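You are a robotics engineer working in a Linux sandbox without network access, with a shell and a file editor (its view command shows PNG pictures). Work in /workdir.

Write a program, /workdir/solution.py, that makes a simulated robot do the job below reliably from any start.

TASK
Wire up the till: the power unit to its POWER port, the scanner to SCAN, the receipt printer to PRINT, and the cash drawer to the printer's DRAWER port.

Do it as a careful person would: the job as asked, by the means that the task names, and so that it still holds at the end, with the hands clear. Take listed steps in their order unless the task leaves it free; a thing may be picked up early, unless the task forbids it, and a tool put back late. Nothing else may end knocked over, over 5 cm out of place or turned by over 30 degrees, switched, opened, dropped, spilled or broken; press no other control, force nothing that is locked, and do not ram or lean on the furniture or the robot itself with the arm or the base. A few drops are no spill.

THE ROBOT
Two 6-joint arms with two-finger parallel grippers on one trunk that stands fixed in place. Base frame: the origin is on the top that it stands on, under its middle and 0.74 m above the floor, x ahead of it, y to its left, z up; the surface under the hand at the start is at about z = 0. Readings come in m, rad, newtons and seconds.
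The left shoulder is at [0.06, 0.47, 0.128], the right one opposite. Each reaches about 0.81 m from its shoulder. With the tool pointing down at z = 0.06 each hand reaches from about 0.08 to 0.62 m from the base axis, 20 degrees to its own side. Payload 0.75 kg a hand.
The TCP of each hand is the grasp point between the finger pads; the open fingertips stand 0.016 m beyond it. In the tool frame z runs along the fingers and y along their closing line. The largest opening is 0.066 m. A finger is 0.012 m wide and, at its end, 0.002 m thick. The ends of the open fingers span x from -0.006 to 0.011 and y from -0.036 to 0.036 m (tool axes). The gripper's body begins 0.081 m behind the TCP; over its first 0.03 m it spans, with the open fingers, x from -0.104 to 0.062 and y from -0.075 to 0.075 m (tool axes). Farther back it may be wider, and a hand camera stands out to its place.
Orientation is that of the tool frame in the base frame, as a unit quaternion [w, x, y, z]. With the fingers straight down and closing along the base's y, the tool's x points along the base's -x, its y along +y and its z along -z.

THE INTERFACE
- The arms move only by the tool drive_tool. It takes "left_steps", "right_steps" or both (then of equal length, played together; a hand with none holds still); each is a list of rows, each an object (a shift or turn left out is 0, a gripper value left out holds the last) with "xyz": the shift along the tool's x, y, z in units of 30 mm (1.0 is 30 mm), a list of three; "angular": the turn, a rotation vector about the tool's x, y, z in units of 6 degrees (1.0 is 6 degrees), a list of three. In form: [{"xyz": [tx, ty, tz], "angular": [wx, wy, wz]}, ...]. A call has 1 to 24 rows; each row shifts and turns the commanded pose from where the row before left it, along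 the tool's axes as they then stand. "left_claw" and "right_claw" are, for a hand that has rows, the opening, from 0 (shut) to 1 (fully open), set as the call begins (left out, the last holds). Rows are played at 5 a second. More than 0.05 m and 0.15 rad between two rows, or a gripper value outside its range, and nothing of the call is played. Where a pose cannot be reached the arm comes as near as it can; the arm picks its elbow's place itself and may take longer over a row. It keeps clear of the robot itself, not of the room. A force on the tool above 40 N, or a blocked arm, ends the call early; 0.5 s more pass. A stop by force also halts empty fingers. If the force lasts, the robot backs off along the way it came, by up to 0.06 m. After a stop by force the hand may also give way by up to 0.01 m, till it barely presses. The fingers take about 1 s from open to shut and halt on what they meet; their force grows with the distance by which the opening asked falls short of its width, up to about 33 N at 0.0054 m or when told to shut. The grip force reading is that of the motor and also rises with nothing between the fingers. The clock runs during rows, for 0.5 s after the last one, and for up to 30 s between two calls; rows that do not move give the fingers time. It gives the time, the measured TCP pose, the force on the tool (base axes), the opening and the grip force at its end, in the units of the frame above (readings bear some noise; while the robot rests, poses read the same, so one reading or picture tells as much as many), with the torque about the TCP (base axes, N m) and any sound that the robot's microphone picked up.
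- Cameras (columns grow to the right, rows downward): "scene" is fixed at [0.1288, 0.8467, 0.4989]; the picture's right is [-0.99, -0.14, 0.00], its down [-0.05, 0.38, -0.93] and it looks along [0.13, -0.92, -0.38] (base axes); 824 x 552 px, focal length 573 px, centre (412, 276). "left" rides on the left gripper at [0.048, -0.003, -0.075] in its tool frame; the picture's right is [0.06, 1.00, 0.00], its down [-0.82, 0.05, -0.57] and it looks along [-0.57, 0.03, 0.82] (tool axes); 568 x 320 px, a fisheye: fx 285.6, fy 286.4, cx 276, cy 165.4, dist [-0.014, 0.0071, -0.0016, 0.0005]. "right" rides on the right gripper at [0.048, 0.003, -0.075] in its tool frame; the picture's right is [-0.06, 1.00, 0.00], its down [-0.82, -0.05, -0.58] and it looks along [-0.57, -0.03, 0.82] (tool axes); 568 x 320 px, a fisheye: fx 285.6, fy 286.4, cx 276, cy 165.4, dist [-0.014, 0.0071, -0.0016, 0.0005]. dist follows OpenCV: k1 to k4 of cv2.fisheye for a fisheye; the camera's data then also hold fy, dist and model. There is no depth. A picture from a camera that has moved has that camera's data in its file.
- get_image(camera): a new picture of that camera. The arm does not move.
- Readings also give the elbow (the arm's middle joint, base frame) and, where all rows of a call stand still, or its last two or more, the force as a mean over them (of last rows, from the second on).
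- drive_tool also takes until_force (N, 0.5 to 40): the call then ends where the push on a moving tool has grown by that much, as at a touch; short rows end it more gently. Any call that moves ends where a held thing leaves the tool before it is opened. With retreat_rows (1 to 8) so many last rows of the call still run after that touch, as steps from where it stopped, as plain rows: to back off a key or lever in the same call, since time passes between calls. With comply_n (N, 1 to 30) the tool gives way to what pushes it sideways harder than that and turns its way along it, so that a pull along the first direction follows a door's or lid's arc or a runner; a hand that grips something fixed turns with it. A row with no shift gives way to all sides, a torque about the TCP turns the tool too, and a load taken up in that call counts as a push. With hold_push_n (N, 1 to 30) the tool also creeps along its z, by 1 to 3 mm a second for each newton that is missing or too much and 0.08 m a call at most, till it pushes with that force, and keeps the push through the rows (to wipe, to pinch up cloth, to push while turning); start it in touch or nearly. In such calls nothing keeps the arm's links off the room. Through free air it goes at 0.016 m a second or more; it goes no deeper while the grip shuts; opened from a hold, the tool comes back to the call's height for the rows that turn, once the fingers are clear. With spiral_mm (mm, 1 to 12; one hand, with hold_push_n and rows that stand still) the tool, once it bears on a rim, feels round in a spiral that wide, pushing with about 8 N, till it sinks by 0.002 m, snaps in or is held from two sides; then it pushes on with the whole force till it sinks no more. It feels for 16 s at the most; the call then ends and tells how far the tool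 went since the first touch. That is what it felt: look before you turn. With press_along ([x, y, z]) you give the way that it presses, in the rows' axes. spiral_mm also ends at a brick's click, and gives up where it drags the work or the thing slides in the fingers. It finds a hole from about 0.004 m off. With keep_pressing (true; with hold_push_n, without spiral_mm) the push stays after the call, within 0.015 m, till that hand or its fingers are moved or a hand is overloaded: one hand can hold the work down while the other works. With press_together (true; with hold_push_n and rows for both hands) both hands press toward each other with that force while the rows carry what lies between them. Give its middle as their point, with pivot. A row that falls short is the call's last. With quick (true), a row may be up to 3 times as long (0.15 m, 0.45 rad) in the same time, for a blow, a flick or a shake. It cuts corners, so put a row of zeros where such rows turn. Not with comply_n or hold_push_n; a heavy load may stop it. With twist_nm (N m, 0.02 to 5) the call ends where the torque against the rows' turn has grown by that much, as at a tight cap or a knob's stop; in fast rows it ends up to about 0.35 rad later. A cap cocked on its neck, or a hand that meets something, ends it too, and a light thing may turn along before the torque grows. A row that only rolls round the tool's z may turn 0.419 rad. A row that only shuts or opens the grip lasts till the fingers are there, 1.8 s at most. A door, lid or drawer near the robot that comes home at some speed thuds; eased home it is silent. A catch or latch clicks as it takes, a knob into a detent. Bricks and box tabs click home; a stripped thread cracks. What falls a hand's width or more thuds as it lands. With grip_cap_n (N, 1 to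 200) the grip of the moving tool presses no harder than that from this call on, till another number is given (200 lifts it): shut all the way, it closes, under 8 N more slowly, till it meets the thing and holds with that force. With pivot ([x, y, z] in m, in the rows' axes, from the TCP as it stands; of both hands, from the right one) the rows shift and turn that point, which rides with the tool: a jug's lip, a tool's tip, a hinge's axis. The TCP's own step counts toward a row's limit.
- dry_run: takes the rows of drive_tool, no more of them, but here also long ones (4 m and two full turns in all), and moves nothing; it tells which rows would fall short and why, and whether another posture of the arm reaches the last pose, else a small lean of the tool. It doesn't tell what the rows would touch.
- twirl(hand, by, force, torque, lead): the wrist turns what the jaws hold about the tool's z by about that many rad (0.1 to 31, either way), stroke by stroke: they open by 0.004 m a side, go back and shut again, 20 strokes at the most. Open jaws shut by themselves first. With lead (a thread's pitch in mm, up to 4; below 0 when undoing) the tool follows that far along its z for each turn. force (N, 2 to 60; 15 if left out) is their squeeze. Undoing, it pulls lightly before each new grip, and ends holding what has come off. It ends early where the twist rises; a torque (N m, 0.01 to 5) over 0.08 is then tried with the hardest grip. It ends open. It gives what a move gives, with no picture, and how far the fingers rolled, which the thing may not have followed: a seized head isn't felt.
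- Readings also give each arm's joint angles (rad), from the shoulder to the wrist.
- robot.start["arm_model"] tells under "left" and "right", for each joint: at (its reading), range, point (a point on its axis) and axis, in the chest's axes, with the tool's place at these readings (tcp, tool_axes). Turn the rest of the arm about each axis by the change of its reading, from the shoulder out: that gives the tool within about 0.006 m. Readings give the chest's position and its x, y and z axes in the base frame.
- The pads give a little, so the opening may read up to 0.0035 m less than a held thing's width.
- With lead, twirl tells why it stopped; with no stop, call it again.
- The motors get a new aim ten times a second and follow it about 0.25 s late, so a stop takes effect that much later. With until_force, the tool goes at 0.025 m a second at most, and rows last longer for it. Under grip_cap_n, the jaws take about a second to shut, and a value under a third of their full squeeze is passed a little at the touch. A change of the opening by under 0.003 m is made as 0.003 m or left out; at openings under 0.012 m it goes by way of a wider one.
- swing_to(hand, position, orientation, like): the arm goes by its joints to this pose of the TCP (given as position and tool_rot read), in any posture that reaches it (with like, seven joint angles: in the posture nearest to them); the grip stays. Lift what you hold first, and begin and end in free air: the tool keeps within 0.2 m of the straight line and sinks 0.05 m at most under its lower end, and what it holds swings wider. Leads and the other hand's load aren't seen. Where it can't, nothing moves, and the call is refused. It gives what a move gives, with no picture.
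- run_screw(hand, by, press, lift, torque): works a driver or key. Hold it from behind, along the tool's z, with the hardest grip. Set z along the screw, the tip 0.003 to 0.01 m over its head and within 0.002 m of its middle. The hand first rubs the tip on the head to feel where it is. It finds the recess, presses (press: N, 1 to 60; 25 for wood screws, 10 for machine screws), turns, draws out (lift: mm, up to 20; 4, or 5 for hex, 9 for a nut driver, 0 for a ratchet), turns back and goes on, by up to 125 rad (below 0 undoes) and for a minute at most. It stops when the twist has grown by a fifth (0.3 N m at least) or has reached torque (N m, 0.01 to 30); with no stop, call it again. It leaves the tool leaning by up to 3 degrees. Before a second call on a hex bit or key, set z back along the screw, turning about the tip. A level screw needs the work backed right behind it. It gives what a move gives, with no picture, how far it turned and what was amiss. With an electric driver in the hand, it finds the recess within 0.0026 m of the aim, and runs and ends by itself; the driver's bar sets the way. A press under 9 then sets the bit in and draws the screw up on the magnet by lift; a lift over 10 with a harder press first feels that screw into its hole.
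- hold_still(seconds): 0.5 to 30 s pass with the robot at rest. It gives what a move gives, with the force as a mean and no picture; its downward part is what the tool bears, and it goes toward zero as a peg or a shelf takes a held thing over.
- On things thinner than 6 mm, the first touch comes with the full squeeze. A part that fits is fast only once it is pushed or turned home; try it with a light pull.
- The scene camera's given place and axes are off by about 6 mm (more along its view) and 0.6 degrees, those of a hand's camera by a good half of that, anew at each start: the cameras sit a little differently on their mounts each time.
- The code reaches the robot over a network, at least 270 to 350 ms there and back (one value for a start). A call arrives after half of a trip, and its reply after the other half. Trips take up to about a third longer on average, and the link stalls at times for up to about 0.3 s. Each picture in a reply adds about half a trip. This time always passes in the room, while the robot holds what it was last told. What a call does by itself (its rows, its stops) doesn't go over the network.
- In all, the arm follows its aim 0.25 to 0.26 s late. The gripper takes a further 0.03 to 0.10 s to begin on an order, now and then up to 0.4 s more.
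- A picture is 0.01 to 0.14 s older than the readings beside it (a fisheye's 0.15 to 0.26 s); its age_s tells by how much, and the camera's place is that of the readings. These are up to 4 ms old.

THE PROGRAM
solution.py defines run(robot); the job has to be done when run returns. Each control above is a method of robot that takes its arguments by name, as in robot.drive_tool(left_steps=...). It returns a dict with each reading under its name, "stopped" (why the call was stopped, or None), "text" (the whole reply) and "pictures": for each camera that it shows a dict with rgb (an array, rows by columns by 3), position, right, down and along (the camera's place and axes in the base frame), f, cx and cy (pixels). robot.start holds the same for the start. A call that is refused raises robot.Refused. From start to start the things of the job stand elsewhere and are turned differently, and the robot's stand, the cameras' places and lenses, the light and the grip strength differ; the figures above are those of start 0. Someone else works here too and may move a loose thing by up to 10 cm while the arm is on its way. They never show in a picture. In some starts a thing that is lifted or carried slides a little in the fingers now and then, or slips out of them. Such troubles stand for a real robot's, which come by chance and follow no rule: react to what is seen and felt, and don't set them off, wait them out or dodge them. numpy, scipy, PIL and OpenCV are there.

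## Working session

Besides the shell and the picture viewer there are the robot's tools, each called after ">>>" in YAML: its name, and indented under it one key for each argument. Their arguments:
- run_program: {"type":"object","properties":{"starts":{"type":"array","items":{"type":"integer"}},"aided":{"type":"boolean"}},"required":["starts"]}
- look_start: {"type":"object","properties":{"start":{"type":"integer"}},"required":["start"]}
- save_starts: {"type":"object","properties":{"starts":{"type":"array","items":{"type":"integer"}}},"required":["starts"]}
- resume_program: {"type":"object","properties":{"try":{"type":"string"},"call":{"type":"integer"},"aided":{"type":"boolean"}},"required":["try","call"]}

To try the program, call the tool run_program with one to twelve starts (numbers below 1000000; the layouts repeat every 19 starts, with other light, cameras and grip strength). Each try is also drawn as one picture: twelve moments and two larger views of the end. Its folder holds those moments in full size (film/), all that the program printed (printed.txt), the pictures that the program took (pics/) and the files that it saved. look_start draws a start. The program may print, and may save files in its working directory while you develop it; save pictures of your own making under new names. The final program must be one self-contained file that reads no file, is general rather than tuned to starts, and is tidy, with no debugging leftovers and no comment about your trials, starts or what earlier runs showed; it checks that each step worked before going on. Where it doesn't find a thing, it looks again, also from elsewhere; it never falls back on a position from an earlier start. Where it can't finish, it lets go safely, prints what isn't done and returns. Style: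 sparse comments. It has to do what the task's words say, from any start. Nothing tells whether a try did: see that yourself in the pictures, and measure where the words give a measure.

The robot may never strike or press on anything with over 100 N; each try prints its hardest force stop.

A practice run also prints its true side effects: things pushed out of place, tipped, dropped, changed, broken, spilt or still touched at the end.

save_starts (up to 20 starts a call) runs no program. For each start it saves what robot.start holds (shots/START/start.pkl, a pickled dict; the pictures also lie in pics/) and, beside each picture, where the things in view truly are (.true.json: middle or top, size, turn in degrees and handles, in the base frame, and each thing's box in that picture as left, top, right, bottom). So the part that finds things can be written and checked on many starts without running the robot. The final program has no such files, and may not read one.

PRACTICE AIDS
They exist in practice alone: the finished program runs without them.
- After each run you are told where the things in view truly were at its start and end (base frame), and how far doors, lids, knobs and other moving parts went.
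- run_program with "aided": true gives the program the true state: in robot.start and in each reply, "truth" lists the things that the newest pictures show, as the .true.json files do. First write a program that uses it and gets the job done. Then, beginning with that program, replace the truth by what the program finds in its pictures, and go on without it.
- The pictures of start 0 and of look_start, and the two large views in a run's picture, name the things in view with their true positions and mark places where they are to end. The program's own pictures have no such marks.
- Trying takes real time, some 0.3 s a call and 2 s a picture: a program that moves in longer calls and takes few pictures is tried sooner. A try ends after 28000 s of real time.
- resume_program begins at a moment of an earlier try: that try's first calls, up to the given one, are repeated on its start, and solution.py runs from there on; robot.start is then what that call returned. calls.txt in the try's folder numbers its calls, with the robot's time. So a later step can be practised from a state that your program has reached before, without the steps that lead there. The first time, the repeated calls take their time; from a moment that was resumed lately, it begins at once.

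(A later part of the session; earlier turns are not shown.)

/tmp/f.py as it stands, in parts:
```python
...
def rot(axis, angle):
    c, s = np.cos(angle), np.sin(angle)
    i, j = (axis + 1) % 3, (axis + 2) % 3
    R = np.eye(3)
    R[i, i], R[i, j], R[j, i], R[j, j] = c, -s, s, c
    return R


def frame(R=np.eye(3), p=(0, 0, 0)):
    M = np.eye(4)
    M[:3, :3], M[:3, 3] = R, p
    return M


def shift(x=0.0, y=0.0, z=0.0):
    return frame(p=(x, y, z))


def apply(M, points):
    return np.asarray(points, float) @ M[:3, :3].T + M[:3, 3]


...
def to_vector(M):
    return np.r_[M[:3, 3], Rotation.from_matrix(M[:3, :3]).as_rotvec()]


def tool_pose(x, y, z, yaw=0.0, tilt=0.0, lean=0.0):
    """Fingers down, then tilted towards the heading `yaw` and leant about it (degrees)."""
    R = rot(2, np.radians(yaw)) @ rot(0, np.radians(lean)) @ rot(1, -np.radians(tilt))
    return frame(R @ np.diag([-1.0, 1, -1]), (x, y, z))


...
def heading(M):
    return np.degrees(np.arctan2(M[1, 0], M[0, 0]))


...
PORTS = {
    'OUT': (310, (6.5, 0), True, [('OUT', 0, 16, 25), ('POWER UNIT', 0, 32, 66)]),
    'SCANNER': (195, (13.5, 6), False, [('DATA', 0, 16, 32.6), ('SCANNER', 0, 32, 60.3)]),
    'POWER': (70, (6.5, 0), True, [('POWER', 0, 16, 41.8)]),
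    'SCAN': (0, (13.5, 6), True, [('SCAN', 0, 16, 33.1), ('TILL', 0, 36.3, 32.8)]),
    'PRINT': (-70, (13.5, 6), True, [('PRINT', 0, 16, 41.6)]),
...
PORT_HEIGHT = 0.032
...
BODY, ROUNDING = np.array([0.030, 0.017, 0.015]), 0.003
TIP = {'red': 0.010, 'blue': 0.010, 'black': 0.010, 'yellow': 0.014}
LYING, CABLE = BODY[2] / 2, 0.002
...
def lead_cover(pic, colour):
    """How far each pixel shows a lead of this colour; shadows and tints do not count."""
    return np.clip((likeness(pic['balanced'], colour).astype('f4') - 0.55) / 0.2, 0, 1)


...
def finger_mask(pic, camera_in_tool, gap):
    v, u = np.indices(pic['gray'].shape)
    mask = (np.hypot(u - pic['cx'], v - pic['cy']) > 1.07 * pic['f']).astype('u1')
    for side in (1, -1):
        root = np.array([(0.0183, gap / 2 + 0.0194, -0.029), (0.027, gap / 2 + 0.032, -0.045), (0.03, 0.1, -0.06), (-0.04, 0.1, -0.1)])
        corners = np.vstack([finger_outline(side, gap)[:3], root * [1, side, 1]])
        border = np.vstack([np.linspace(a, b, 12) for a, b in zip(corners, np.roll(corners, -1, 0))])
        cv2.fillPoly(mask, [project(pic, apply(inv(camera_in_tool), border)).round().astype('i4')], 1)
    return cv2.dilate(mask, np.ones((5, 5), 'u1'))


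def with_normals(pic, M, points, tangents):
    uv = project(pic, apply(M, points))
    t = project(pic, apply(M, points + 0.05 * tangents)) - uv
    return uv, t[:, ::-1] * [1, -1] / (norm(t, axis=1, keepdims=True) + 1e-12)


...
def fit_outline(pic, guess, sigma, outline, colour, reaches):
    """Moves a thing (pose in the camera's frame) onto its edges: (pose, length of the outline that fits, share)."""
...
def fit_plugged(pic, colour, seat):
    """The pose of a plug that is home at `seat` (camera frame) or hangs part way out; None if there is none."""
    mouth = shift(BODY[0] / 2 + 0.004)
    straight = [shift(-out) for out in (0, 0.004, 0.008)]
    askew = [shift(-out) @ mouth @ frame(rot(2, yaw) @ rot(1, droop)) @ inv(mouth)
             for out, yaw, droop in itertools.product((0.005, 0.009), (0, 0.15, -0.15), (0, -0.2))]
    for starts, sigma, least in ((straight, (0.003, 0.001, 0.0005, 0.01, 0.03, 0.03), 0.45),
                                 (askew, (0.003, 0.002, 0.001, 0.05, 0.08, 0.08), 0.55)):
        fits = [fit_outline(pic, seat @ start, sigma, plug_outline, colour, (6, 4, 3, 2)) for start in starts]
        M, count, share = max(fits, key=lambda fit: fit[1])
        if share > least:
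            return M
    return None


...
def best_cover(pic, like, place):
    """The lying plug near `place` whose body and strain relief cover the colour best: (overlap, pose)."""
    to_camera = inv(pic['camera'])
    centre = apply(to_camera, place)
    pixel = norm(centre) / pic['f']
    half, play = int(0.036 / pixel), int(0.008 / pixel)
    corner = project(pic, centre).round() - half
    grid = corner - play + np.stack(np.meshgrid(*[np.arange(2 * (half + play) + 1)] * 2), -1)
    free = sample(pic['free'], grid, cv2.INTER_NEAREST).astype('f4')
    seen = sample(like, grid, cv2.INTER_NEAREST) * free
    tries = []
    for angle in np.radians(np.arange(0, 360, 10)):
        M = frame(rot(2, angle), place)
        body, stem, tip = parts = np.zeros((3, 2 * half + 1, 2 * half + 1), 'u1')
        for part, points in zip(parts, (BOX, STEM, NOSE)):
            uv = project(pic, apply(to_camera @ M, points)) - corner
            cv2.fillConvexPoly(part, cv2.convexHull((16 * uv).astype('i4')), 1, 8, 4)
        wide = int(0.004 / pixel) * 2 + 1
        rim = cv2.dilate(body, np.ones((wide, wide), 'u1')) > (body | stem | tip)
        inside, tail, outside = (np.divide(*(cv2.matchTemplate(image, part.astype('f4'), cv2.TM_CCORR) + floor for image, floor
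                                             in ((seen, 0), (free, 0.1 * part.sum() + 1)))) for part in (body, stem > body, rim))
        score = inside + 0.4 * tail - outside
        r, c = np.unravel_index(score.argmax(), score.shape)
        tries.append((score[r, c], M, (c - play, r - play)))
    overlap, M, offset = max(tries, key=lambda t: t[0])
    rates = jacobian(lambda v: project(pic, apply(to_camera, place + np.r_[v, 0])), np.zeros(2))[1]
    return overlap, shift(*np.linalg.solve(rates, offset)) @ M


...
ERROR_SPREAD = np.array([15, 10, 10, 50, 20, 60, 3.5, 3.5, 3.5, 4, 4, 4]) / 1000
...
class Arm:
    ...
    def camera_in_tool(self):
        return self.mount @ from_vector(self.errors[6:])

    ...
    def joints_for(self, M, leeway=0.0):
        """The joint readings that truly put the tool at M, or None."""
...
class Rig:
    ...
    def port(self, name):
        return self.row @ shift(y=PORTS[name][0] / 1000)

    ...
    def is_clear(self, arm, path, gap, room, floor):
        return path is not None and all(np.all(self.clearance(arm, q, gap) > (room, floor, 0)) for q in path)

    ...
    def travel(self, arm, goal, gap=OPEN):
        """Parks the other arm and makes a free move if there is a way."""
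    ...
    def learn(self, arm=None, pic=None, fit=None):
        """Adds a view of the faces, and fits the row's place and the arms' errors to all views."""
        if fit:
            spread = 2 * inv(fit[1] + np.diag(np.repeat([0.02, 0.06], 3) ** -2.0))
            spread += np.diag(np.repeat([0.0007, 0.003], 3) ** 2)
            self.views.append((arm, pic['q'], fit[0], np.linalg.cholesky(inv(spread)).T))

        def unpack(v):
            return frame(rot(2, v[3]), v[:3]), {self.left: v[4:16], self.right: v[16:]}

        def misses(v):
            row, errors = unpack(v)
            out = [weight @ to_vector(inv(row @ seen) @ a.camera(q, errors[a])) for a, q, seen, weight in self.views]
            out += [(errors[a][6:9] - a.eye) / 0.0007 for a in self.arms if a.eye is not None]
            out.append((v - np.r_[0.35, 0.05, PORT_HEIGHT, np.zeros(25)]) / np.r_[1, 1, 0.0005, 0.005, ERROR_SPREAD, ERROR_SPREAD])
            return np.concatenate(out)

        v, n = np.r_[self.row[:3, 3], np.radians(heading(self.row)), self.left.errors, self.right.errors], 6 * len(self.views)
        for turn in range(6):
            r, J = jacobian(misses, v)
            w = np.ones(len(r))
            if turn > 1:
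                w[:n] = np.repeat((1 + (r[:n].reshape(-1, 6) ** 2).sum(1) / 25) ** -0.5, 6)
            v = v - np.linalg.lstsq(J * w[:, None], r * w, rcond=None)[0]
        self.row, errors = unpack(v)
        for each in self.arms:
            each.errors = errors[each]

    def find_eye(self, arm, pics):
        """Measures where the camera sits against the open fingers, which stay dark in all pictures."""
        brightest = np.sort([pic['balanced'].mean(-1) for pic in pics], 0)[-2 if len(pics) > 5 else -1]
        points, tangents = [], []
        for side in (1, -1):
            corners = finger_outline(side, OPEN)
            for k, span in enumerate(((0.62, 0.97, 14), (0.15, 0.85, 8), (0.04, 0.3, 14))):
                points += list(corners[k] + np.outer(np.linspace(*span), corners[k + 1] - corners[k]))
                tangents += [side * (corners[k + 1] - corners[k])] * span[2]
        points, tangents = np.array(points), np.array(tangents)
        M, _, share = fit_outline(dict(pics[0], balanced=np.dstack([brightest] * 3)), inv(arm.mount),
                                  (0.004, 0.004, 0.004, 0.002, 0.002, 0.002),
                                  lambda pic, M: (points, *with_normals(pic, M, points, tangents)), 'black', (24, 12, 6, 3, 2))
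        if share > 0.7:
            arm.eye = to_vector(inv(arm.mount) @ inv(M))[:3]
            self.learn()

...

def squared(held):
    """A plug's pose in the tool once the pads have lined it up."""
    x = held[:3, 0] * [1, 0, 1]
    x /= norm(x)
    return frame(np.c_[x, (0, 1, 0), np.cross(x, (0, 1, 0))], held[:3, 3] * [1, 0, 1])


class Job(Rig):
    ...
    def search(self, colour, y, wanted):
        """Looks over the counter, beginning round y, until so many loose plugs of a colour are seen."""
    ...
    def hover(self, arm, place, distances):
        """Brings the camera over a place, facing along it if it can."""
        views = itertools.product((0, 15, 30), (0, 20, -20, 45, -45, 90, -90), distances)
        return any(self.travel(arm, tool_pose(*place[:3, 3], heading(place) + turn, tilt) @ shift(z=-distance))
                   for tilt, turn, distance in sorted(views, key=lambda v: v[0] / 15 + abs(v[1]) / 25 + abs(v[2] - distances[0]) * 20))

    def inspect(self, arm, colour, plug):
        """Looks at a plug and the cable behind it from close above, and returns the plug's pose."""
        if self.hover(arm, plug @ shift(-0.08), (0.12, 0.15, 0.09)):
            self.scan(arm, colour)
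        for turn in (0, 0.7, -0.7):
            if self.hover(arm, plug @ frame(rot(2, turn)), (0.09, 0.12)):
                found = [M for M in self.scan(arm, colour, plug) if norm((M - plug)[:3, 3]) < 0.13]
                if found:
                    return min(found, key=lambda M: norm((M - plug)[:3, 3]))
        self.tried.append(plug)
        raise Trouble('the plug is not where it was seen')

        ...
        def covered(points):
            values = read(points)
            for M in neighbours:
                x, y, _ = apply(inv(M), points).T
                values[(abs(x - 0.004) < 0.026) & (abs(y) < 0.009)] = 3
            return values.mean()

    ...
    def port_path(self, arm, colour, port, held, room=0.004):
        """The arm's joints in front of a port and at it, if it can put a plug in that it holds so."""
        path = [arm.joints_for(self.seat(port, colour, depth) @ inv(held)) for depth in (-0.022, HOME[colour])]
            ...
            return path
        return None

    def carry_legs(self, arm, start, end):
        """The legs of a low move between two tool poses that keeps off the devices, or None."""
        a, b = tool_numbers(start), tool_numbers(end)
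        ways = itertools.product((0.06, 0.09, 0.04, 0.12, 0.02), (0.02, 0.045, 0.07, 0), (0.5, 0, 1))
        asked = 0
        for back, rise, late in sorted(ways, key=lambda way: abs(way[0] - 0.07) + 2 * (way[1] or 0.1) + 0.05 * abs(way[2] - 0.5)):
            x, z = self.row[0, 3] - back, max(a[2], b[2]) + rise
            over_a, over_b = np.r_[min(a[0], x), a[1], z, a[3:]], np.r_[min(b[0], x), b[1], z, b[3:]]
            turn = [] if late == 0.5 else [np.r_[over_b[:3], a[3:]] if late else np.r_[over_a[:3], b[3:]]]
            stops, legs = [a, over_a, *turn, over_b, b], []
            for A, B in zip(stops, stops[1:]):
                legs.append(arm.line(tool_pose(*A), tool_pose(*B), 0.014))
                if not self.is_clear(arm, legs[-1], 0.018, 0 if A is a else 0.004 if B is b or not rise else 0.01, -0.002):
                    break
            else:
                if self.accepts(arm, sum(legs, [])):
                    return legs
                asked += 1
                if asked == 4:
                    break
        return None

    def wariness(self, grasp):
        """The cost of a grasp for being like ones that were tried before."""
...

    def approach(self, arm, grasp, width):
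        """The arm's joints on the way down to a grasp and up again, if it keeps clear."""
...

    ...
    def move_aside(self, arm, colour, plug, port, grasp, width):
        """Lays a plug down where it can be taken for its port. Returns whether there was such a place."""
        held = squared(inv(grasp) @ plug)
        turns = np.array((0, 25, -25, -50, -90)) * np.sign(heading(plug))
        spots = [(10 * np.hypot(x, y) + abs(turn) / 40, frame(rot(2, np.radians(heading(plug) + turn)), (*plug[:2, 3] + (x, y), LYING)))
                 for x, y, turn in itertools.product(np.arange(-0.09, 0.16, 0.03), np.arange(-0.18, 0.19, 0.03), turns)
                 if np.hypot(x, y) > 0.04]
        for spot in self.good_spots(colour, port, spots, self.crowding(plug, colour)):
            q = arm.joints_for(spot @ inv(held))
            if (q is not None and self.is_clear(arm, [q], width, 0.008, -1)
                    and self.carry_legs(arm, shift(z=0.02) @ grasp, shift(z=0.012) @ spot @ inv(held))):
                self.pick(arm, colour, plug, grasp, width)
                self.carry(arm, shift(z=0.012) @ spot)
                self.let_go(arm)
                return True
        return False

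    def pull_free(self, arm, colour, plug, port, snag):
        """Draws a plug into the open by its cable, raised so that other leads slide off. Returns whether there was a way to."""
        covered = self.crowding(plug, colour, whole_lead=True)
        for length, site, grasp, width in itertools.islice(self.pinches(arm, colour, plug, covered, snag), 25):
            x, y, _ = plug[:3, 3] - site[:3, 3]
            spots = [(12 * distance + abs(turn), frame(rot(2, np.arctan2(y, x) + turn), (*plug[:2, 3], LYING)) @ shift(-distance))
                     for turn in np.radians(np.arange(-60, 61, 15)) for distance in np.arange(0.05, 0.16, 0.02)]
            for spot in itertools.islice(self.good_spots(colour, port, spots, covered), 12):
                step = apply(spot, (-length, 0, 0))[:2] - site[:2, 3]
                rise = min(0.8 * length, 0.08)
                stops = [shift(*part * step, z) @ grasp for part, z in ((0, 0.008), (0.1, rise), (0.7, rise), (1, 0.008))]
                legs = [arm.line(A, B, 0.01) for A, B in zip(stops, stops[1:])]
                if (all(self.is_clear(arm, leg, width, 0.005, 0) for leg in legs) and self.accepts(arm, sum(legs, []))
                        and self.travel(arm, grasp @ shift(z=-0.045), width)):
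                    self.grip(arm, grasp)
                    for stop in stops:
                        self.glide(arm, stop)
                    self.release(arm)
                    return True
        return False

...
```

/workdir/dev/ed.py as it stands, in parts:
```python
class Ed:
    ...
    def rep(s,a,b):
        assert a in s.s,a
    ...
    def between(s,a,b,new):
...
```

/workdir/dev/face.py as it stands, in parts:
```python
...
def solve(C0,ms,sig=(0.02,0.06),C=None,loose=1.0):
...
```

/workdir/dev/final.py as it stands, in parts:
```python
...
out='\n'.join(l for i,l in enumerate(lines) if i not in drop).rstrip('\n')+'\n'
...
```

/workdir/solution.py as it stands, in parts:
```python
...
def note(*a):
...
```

```bash
cd /workdir/src; awk 'length>120 && !/note\(/ {print FILENAME":"FNR": "$0}' ?_*.py; grep -n "note(" ?_*.py | cut -c1-110; cat ../dev/ed.py
```

```text
c_plug.py:64:         root = np.array([(0.0183, gap / 2 + 0.0194, -0.029), (0.027, gap / 2 + 0.032, -0.045), (0.03, 0.1, -0.06), (-0.04, 0.1, -0.1)])
c_plug.py:152:         M = fit_outline(pic, guess @ slide, (0.003, 0.001, 0.002, 0.03, 0.08, 0.01), plug_outline, colour, (10, 6, 3, 2, 2))[0]
c_plug.py:214:         inside, tail, outside = (np.divide(*(cv2.matchTemplate(image, part.astype('f4'), cv2.TM_CCORR) + floor for image, floor
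c_plug.py:215:                                              in ((seen, 0), (free, 0.1 * part.sum() + 1)))) for part in (body, stem > body, rim))
c_plug.py:225:     """A plug that lies flat, on its side or askew about at `guess`: its pose, and the share of its outline that fits."""
e_rig.py:44:         plugs = [(-0.042, 0, PORTS[port][0] / 1000 - 0.009, PORTS[port][0] / 1000 + 0.009, 0.04) for port in self.seated]
e_rig.py:188:             out.append((v - np.r_[0.35, 0.05, PORT_HEIGHT, np.zeros(25)]) / np.r_[1, 1, 0.0005, 0.005, ERROR_SPREAD, ERROR_SPREAD])
e_rig.py:191:         v, n = np.r_[self.row[:3, 3], np.radians(heading(self.row)), self.left.errors, self.right.errors], 6 * len(self.views)
e_rig.py:215:                                   lambda pic, M: (points, *with_normals(pic, M, points, tangents)), 'black', (24, 12, 6, 3, 2))
f_job.py:2: LEADS = (('red', 'OUT', 'POWER'), ('blue', 'SCANNER', 'SCAN'), ('black', 'PRINTER', 'PRINT'), ('yellow', 'LOCK', 'DRAWER'))
f_job.py:79:                    for tilt, turn, distance in sorted(views, key=lambda v: v[0] / 15 + abs(v[1]) / 25 + abs(v[2] - distances[0]) * 20))
f_job.py:112:             return np.max([lead_cover(pic, c) * (1 - (own * (c == colour) | nose * (c in (colour, 'black')))) for c in TIP], 0)
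f_job.py:158:         for back, rise, late in sorted(ways, key=lambda way: abs(way[0] - 0.07) + 2 * (way[1] or 0.1) + 0.05 * abs(way[2] - 0.5)):
f_job.py:165:                 if not self.is_clear(arm, legs[-1], 0.018, 0 if A is a else 0.004 if B is b or not rise else 0.01, -0.002):
f_job.py:181:         path = [arm.joints_for(M) for M in (grasp @ shift(z=-0.045), grasp @ shift(z=-0.02), grasp, shift(z=0.03) @ grasp)]
f_job.py:195:             beside = max(covered(apply(M, np.c_[0.008 * x - 0.001, side * width / 2 + 0.005 * y, 0 * x - 0.003])) for side in (1, -1))
f_job.py:209:         """Ways to take the cable behind a plug, beyond some length, best first: (length of cable, its frame, tool pose, opening)."""
f_job.py:215:             crowd = covered(apply(site @ frame(rot(2, np.radians(skew))), np.c_[0.01 * x, (width / 2 + 0.004) * y, 0 * x]))
f_job.py:218:                 cost = 20 * length + abs(skew) / 25 + abs(lean) / 6 + abs(tilt - 10) / 20 + 25 * crowd + 2 * self.wariness(M)
f_job.py:336:         return inv(self.port(port)) @ self.row @ camera @ inv(arm.camera_in_tool()) @ arm.held @ shift(BODY[0] / 2 + TIP[colour])
f_job.py:374:             goal = aim + np.linalg.solve(rates, np.r_[axes @ (side + (reach, 0, 0)), 0, 0, 0]) + min(force, most * max(1, force / 28)) * load
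f_job.py:426:             if self.port_path(arm, colour, port, squared(inv(grasp) @ plug)) and self.travel(arm, grasp @ shift(z=-distance), 0.027):
f_job.py:471:         spots = [(10 * np.hypot(x, y) + abs(turn) / 40, frame(rot(2, np.radians(heading(plug) + turn)), (*plug[:2, 3] + (x, y), LYING)))
f_job.py:486:         """Draws a plug into the open by its cable, raised so that other leads slide off. Returns whether there was a way to."""
f_job.py:490:             spots = [(12 * distance + abs(turn), frame(rot(2, np.arctan2(y, x) + turn), (*plug[:2, 3], LYING)) @ shift(-distance))
f_job.py:495:                 stops = [shift(*part * step, z) @ grasp for part, z in ((0, 0.008), (0.1, rise), (0.7, rise), (1, 0.008))]
f_job.py:521:         plugs = sorted(self.search(colour, np.mean([self.port(p)[1, 3] for p in ports]), len(ports)), key=lambda M: -M[1, 3])
c_plug.py:168:        note('home', starts is askew, to_vector(inv(seat) @ M) * 1000, count, share)
e_rig.py:198:        note('learn', (r[:n].reshape(-1, 6) ** 2).sum(1).round(), v[:4] * 1000)
f_job.py:222:                note('pinch', cost, length, site[:3, 3] * 1000, heading(site), tool_numbers(M)[3:
f_job.py:245:            note('descent', (arm.tool() - grasp)[:3, 3] * 1000, arm.force)
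f_job.py:252:        note('gap', arm.gap)
f_job.py:266:        note('hover', moved * 1000, share)
f_job.py:279:        note('held', arm.gap, to_vector(inv(arm.held) @ eye @ M) * 1000, support)
f_job.py:291:        note('hold', support, foreign, arm.gap, slid)
f_job.py:334:            note('face', to_vector(inv(camera) @ fit[0]) * 1000, fit[2])
f_job.py:347:            note('tip', to_vector(tip()) * 1000)
f_job.py:354:            note('tip', to_vector(tip()) * 1000)
f_job.py:379:                note('stop', force, tip()[:3, 3] * 1000, self.snapped)
f_job.py:382:            note('press', force, now * 1000, arm.force, self.snapped)
f_job.py:415:                note('port', port)
f_job.py:478:                note('aside', spot[:3, 3] * 1000, heading(spot))
f_job.py:499:                    note('pull', spot[:3, 3] * 1000, heading(spot))
f_job.py:503:                        note('pulling', arm.gap, arm.force)
f_job.py:538:        note('options', [(round(c, 1), a.name[0], M[:2, 3].round(3).tolist(), round(heading(M)), 
f_job.py:547:        note('grasp', colour, port, arm.name, plug[:3, 3] * 1000, heading(plug), cost, None if gr
f_job.py:551:            note('detour', extra, snag)
f_job.py:567:            note('TROUBLE', trouble)
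f_job.py:581:                note('TROUBLE', trouble)
f_job.py:600:                note('TROUBLE', trouble)
f_job.py:609:        note('calib', job.row[:3, 3] * 1000, [(a.errors * 1000).round() for a in job.arms], [a.ey
class Ed:
    def __init__(s,f): s.f='/workdir/src/'+f; s.s=open(s.f).read()
    def __enter__(s): return s
    def __exit__(s,t,*a):
        if t is None: open(s.f,'w').write(s.s)
    def rep(s,a,b):
        assert a in s.s,a
        s.s=s.s.replace(a,b,1)
    def between(s,a,b,new):
        i=s.s.index(a); j=s.s.index(b,i); s.s=s.s[:i]+new+s.s[j:]
```

```bash
cd /workdir/dev; cp -r ../src /tmp/src_pre_tidy; cat > e5.py <<'E'
from ed import Ed
with Ed('c_plug.py') as e:
    e.between("        root = np.array([(0.0183","        corners = np.vstack([finger_outline",
'''        root = np.array([(0.0183, gap / 2 + 0.0194, -0.029), (0.027, gap / 2 + 0.032, -0.045),
                         (0.03, 0.1, -0.06), (-0.04, 0.1, -0.1)])
''')
    e.rep('''        M = fit_outline(pic, guess @ slide, (0.003, 0.001, 0.002, 0.03, 0.08, 0.01), plug_outline, colour, (10, 6, 3, 2, 2))[0]
''','''        sigma = (0.003, 0.001, 0.002, 0.03, 0.08, 0.01)
        M = fit_outline(pic, guess @ slide, sigma, plug_outline, colour, (10, 6, 3, 2, 2))[0]
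''')
    e.rep('''    tries = []
    for angle in np.radians(np.arange(0, 360, 10)):''','''
    def filled(part):
        total, area = (cv2.matchTemplate(image, part.astype('f4'), cv2.TM_CCORR) for image in (seen, free))
        return total / (area + 0.1 * part.sum() + 1)

    tries = []
    for angle in np.radians(np.arange(0, 360, 10)):''')
    e.between("        inside, tail, outside = (np.divide","        r, c = np.unravel_index(score","        score = filled(body) + 0.4 * filled(stem > body) - filled(rim)\n")
    e.rep('"""A plug that lies flat, on its side or askew about at `guess`: its pose, and the share of its outline that fits."""',
          '"""A plug that lies flat, on its side or askew near `guess`: its pose, and how much of its outline fits."""')
    e.rep('''        M, count, share = max(fits, key=lambda fit: fit[1])
        note('home', starts is askew, to_vector(inv(seat) @ M) * 1000, count, share)''','''        M, _, share = max(fits, key=lambda fit: fit[1])
        note('home', starts is askew, to_vector(inv(seat) @ M) * 1000, share)''')
with Ed('e_rig.py') as e:
    e.rep('''        plugs = [(-0.042, 0, PORTS[port][0] / 1000 - 0.009, PORTS[port][0] / 1000 + 0.009, 0.04) for port in self.seated]
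''','''        plugs = [np.array((-42, 0, PORTS[port][0] - 9, PORTS[port][0] + 9, 40)) / 1000 for port in self.seated]
''')
    e.between("            out.append((v - np.r_[0.35","        for turn in range(6):",'''            out += [(v[2:4] - (PORT_HEIGHT, 0)) / (0.0005, 0.005), v[4:] / np.tile(ERROR_SPREAD, 2)]
            return np.concatenate(out)

        v = np.r_[self.row[:3, 3], np.radians(heading(self.row)), self.left.errors, self.right.errors]
        n = 6 * len(self.views)
''')
    e.between("        M, _, share = fit_outline(dict(pics[0]","        if share > 0.7:",'''
        def outline(pic, M):
            return points, *with_normals(pic, M, points, tangents)

        M, _, share = fit_outline(dict(pics[0], balanced=np.dstack([brightest] * 3)), inv(arm.mount),
                                  np.repeat((0.004, 0.002), 3), outline, 'black', (24, 12, 6, 3, 2))
''')
with Ed('f_job.py') as e:
    e.rep("LEADS = (('red', 'OUT', 'POWER'), ('blue', 'SCANNER', 'SCAN'), ('black', 'PRINTER', 'PRINT'), ('yellow', 'LOCK', 'DRAWER'))",
          "LEADS = (('red', 'OUT', 'POWER'), ('blue', 'SCANNER', 'SCAN'),\n         ('black', 'PRINTER', 'PRINT'), ('yellow', 'LOCK', 'DRAWER'))")
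    e.between("        views = itertools.product((0, 15, 30)","    def inspect",'''        views = sorted(itertools.product((0, 15, 30), (0, 20, -20, 45, -45, 90, -90), distances),
                       key=lambda view: view[0] / 15 + abs(view[1]) / 25 + abs(view[2] - distances[0]) * 20)
        return any(self.travel(arm, tool_pose(*place[:3, 3], heading(place) + turn, tilt) @ shift(z=-distance))
                   for tilt, turn, distance in views)

''')
    e.rep('''            return np.max([lead_cover(pic, c) * (1 - (own * (c == colour) | nose * (c in (colour, 'black')))) for c in TIP], 0)
''','''            ignored = {'black': nose, colour: own | nose}
            return np.max([lead_cover(pic, c) * (1 - ignored.get(c, 0)) for c in TIP], 0)
''')
    e.rep('''        ways = itertools.product((0.06, 0.09, 0.04, 0.12, 0.02), (0.02, 0.045, 0.07, 0), (0.5, 0, 1))
        asked = 0
        for back, rise, late in sorted(ways, key=lambda way: abs(way[0] - 0.07) + 2 * (way[1] or 0.1) + 0.05 * abs(way[2] - 0.5)):
''','''        ways = sorted(itertools.product((0.06, 0.09, 0.04, 0.12, 0.02), (0.02, 0.045, 0.07, 0), (0.5, 0, 1)),
                      key=lambda way: abs(way[0] - 0.07) + 2 * (way[1] or 0.1) + 0.05 * abs(way[2] - 0.5))
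        asked = 0
        for back, rise, late in ways:
''')
    e.rep('''                if not self.is_clear(arm, legs[-1], 0.018, 0 if A is a else 0.004 if B is b or not rise else 0.01, -0.002):
''','''                room = 0 if A is a else 0.004 if B is b or not rise else 0.01
                if not self.is_clear(arm, legs[-1], 0.018, room, -0.002):
''')
    e.rep('''        path = [arm.joints_for(M) for M in (grasp @ shift(z=-0.045), grasp @ shift(z=-0.02), grasp, shift(z=0.03) @ grasp)]
''','''        poses = grasp @ shift(z=-0.045), grasp @ shift(z=-0.02), grasp, shift(z=0.03) @ grasp
        path = [arm.joints_for(M) for M in poses]
''')
    e.rep('''            beside = max(covered(apply(M, np.c_[0.008 * x - 0.001, side * width / 2 + 0.005 * y, 0 * x - 0.003])) for side in (1, -1))
''','''            beside = max(covered(apply(M, np.c_[0.008 * x - 0.001, side * width / 2 + 0.005 * y, 0 * x - 0.003]))
                         for side in (1, -1))
''')
    e.rep('"""Ways to take the cable behind a plug, beyond some length, best first: (length of cable, its frame, tool pose, opening)."""',
          '"""Ways to take a plug\'s cable beyond some length, best first: (length, cable frame, tool pose, opening)."""')
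    e.rep('''            crowd = covered(apply(site @ frame(rot(2, np.radians(skew))), np.c_[0.01 * x, (width / 2 + 0.004) * y, 0 * x]))
''','''            jaws = np.c_[0.01 * x, (width / 2 + 0.004) * y, 0 * x]
            crowd = covered(apply(site @ frame(rot(2, np.radians(skew))), jaws))
''')
    e.rep('''                cost = 20 * length + abs(skew) / 25 + abs(lean) / 6 + abs(tilt - 10) / 20 + 25 * crowd + 2 * self.wariness(M)
                choices.append((cost, length, site, M, width))
        for cost, length, site, M, width in sorted(choices, key=lambda choice: choice[0]):
            if self.approach(arm, M, width):
                note('pinch', cost, length,''','''                cost = 20 * length + abs(skew) / 25 + abs(lean) / 6 + abs(tilt - 10) / 20
                choices.append((cost + 25 * crowd + 2 * self.wariness(M), length, site, M, width))
        for _, length, site, M, width in sorted(choices, key=lambda choice: choice[0]):
            if self.approach(arm, M, width):
                note('pinch', _, length,''')
    e.rep('''        return inv(self.port(port)) @ self.row @ camera @ inv(arm.camera_in_tool()) @ arm.held @ shift(BODY[0] / 2 + TIP[colour])
''','''        plug = self.row @ camera @ inv(arm.camera_in_tool()) @ arm.held
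        return inv(self.port(port)) @ plug @ shift(BODY[0] / 2 + TIP[colour])
''')
    e.rep('''            goal = aim + np.linalg.solve(rates, np.r_[axes @ (side + (reach, 0, 0)), 0, 0, 0]) + min(force, most * max(1, force / 28)) * load
''','''            push = min(force, most * max(1, force / 28)) * load
            goal = aim + push + np.linalg.solve(rates, np.r_[axes @ (side + (reach, 0, 0)), 0, 0, 0])
''')
    e.rep('''            if self.port_path(arm, colour, port, squared(inv(grasp) @ plug)) and self.travel(arm, grasp @ shift(z=-distance), 0.027):
''','''            if (self.port_path(arm, colour, port, squared(inv(grasp) @ plug))
                    and self.travel(arm, grasp @ shift(z=-distance), 0.027)):
''')
    e.between("        spots = [(10 * np.hypot(x, y)","        for spot in self.good_spots",'''        steps = itertools.product(np.arange(-0.09, 0.16, 0.03), np.arange(-0.18, 0.19, 0.03), turns)
        spots = [(10 * np.hypot(x, y) + abs(turn) / 40, shift(x, y) @ laid_flat(plug, heading(plug) + turn))
                 for x, y, turn in steps if np.hypot(x, y) > 0.04]
''')
    e.rep('''def squared(held):''','''def laid_flat(plug, yaw):
    return frame(rot(2, np.radians(yaw)), (*plug[:2, 3], LYING))


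def squared(held):''')
    e.rep('"""Draws a plug into the open by its cable, raised so that other leads slide off. Returns whether there was a way to."""',
          '"""Draws a plug into the open by its raised cable, so that other leads slide off. Returns whether it could."""')
    e.between("            spots = [(12 * distance + abs(turn)","            for spot in itertools.islice",'''            bearing = np.degrees(np.arctan2(y, x))
            spots = [(12 * distance + abs(turn) / 57, laid_flat(plug, bearing + turn) @ shift(-distance))
                     for turn in range(-60, 61, 15) for distance in np.arange(0.05, 0.16, 0.02)]
''')
    e.rep('''                stops = [shift(*part * step, z) @ grasp for part, z in ((0, 0.008), (0.1, rise), (0.7, rise), (1, 0.008))]
''','''                stops = [shift(*part * step, z) @ grasp
                         for part, z in ((0, 0.008), (0.1, rise), (0.7, rise), (1, 0.008))]
''')
    e.rep('''        plugs = sorted(self.search(colour, np.mean([self.port(p)[1, 3] for p in ports]), len(ports)), key=lambda M: -M[1, 3])
''','''        middle = np.mean([self.port(p)[1, 3] for p in ports])
        plugs = sorted(self.search(colour, middle, len(ports)), key=lambda M: -M[1, 3])
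''')
E
PYTHONPATH=. python3 e5.py && python3 final.py /tmp/f.py && awk 'length>120' /tmp/f.py; python3 --version; cat build.sh; sh build.sh 14; ls -la ../solution.py
```

```text
1555 lines; longest 120
Python 3.13.15
cd /workdir; cat src/?_*.py > dev/job.py
python3 - <<Q
s=open('/workdir/dev/job.py').read(); compile(s,'job','exec')
open('/workdir/solution.py','w').write('LIMIT=${1:-4}\nSOURCE='+repr(s)+'\n'+open('/workdir/dev/stub.py').read())
Q
-rw-r--r-- 1 agent agent 84136 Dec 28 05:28 ../solution.py
```

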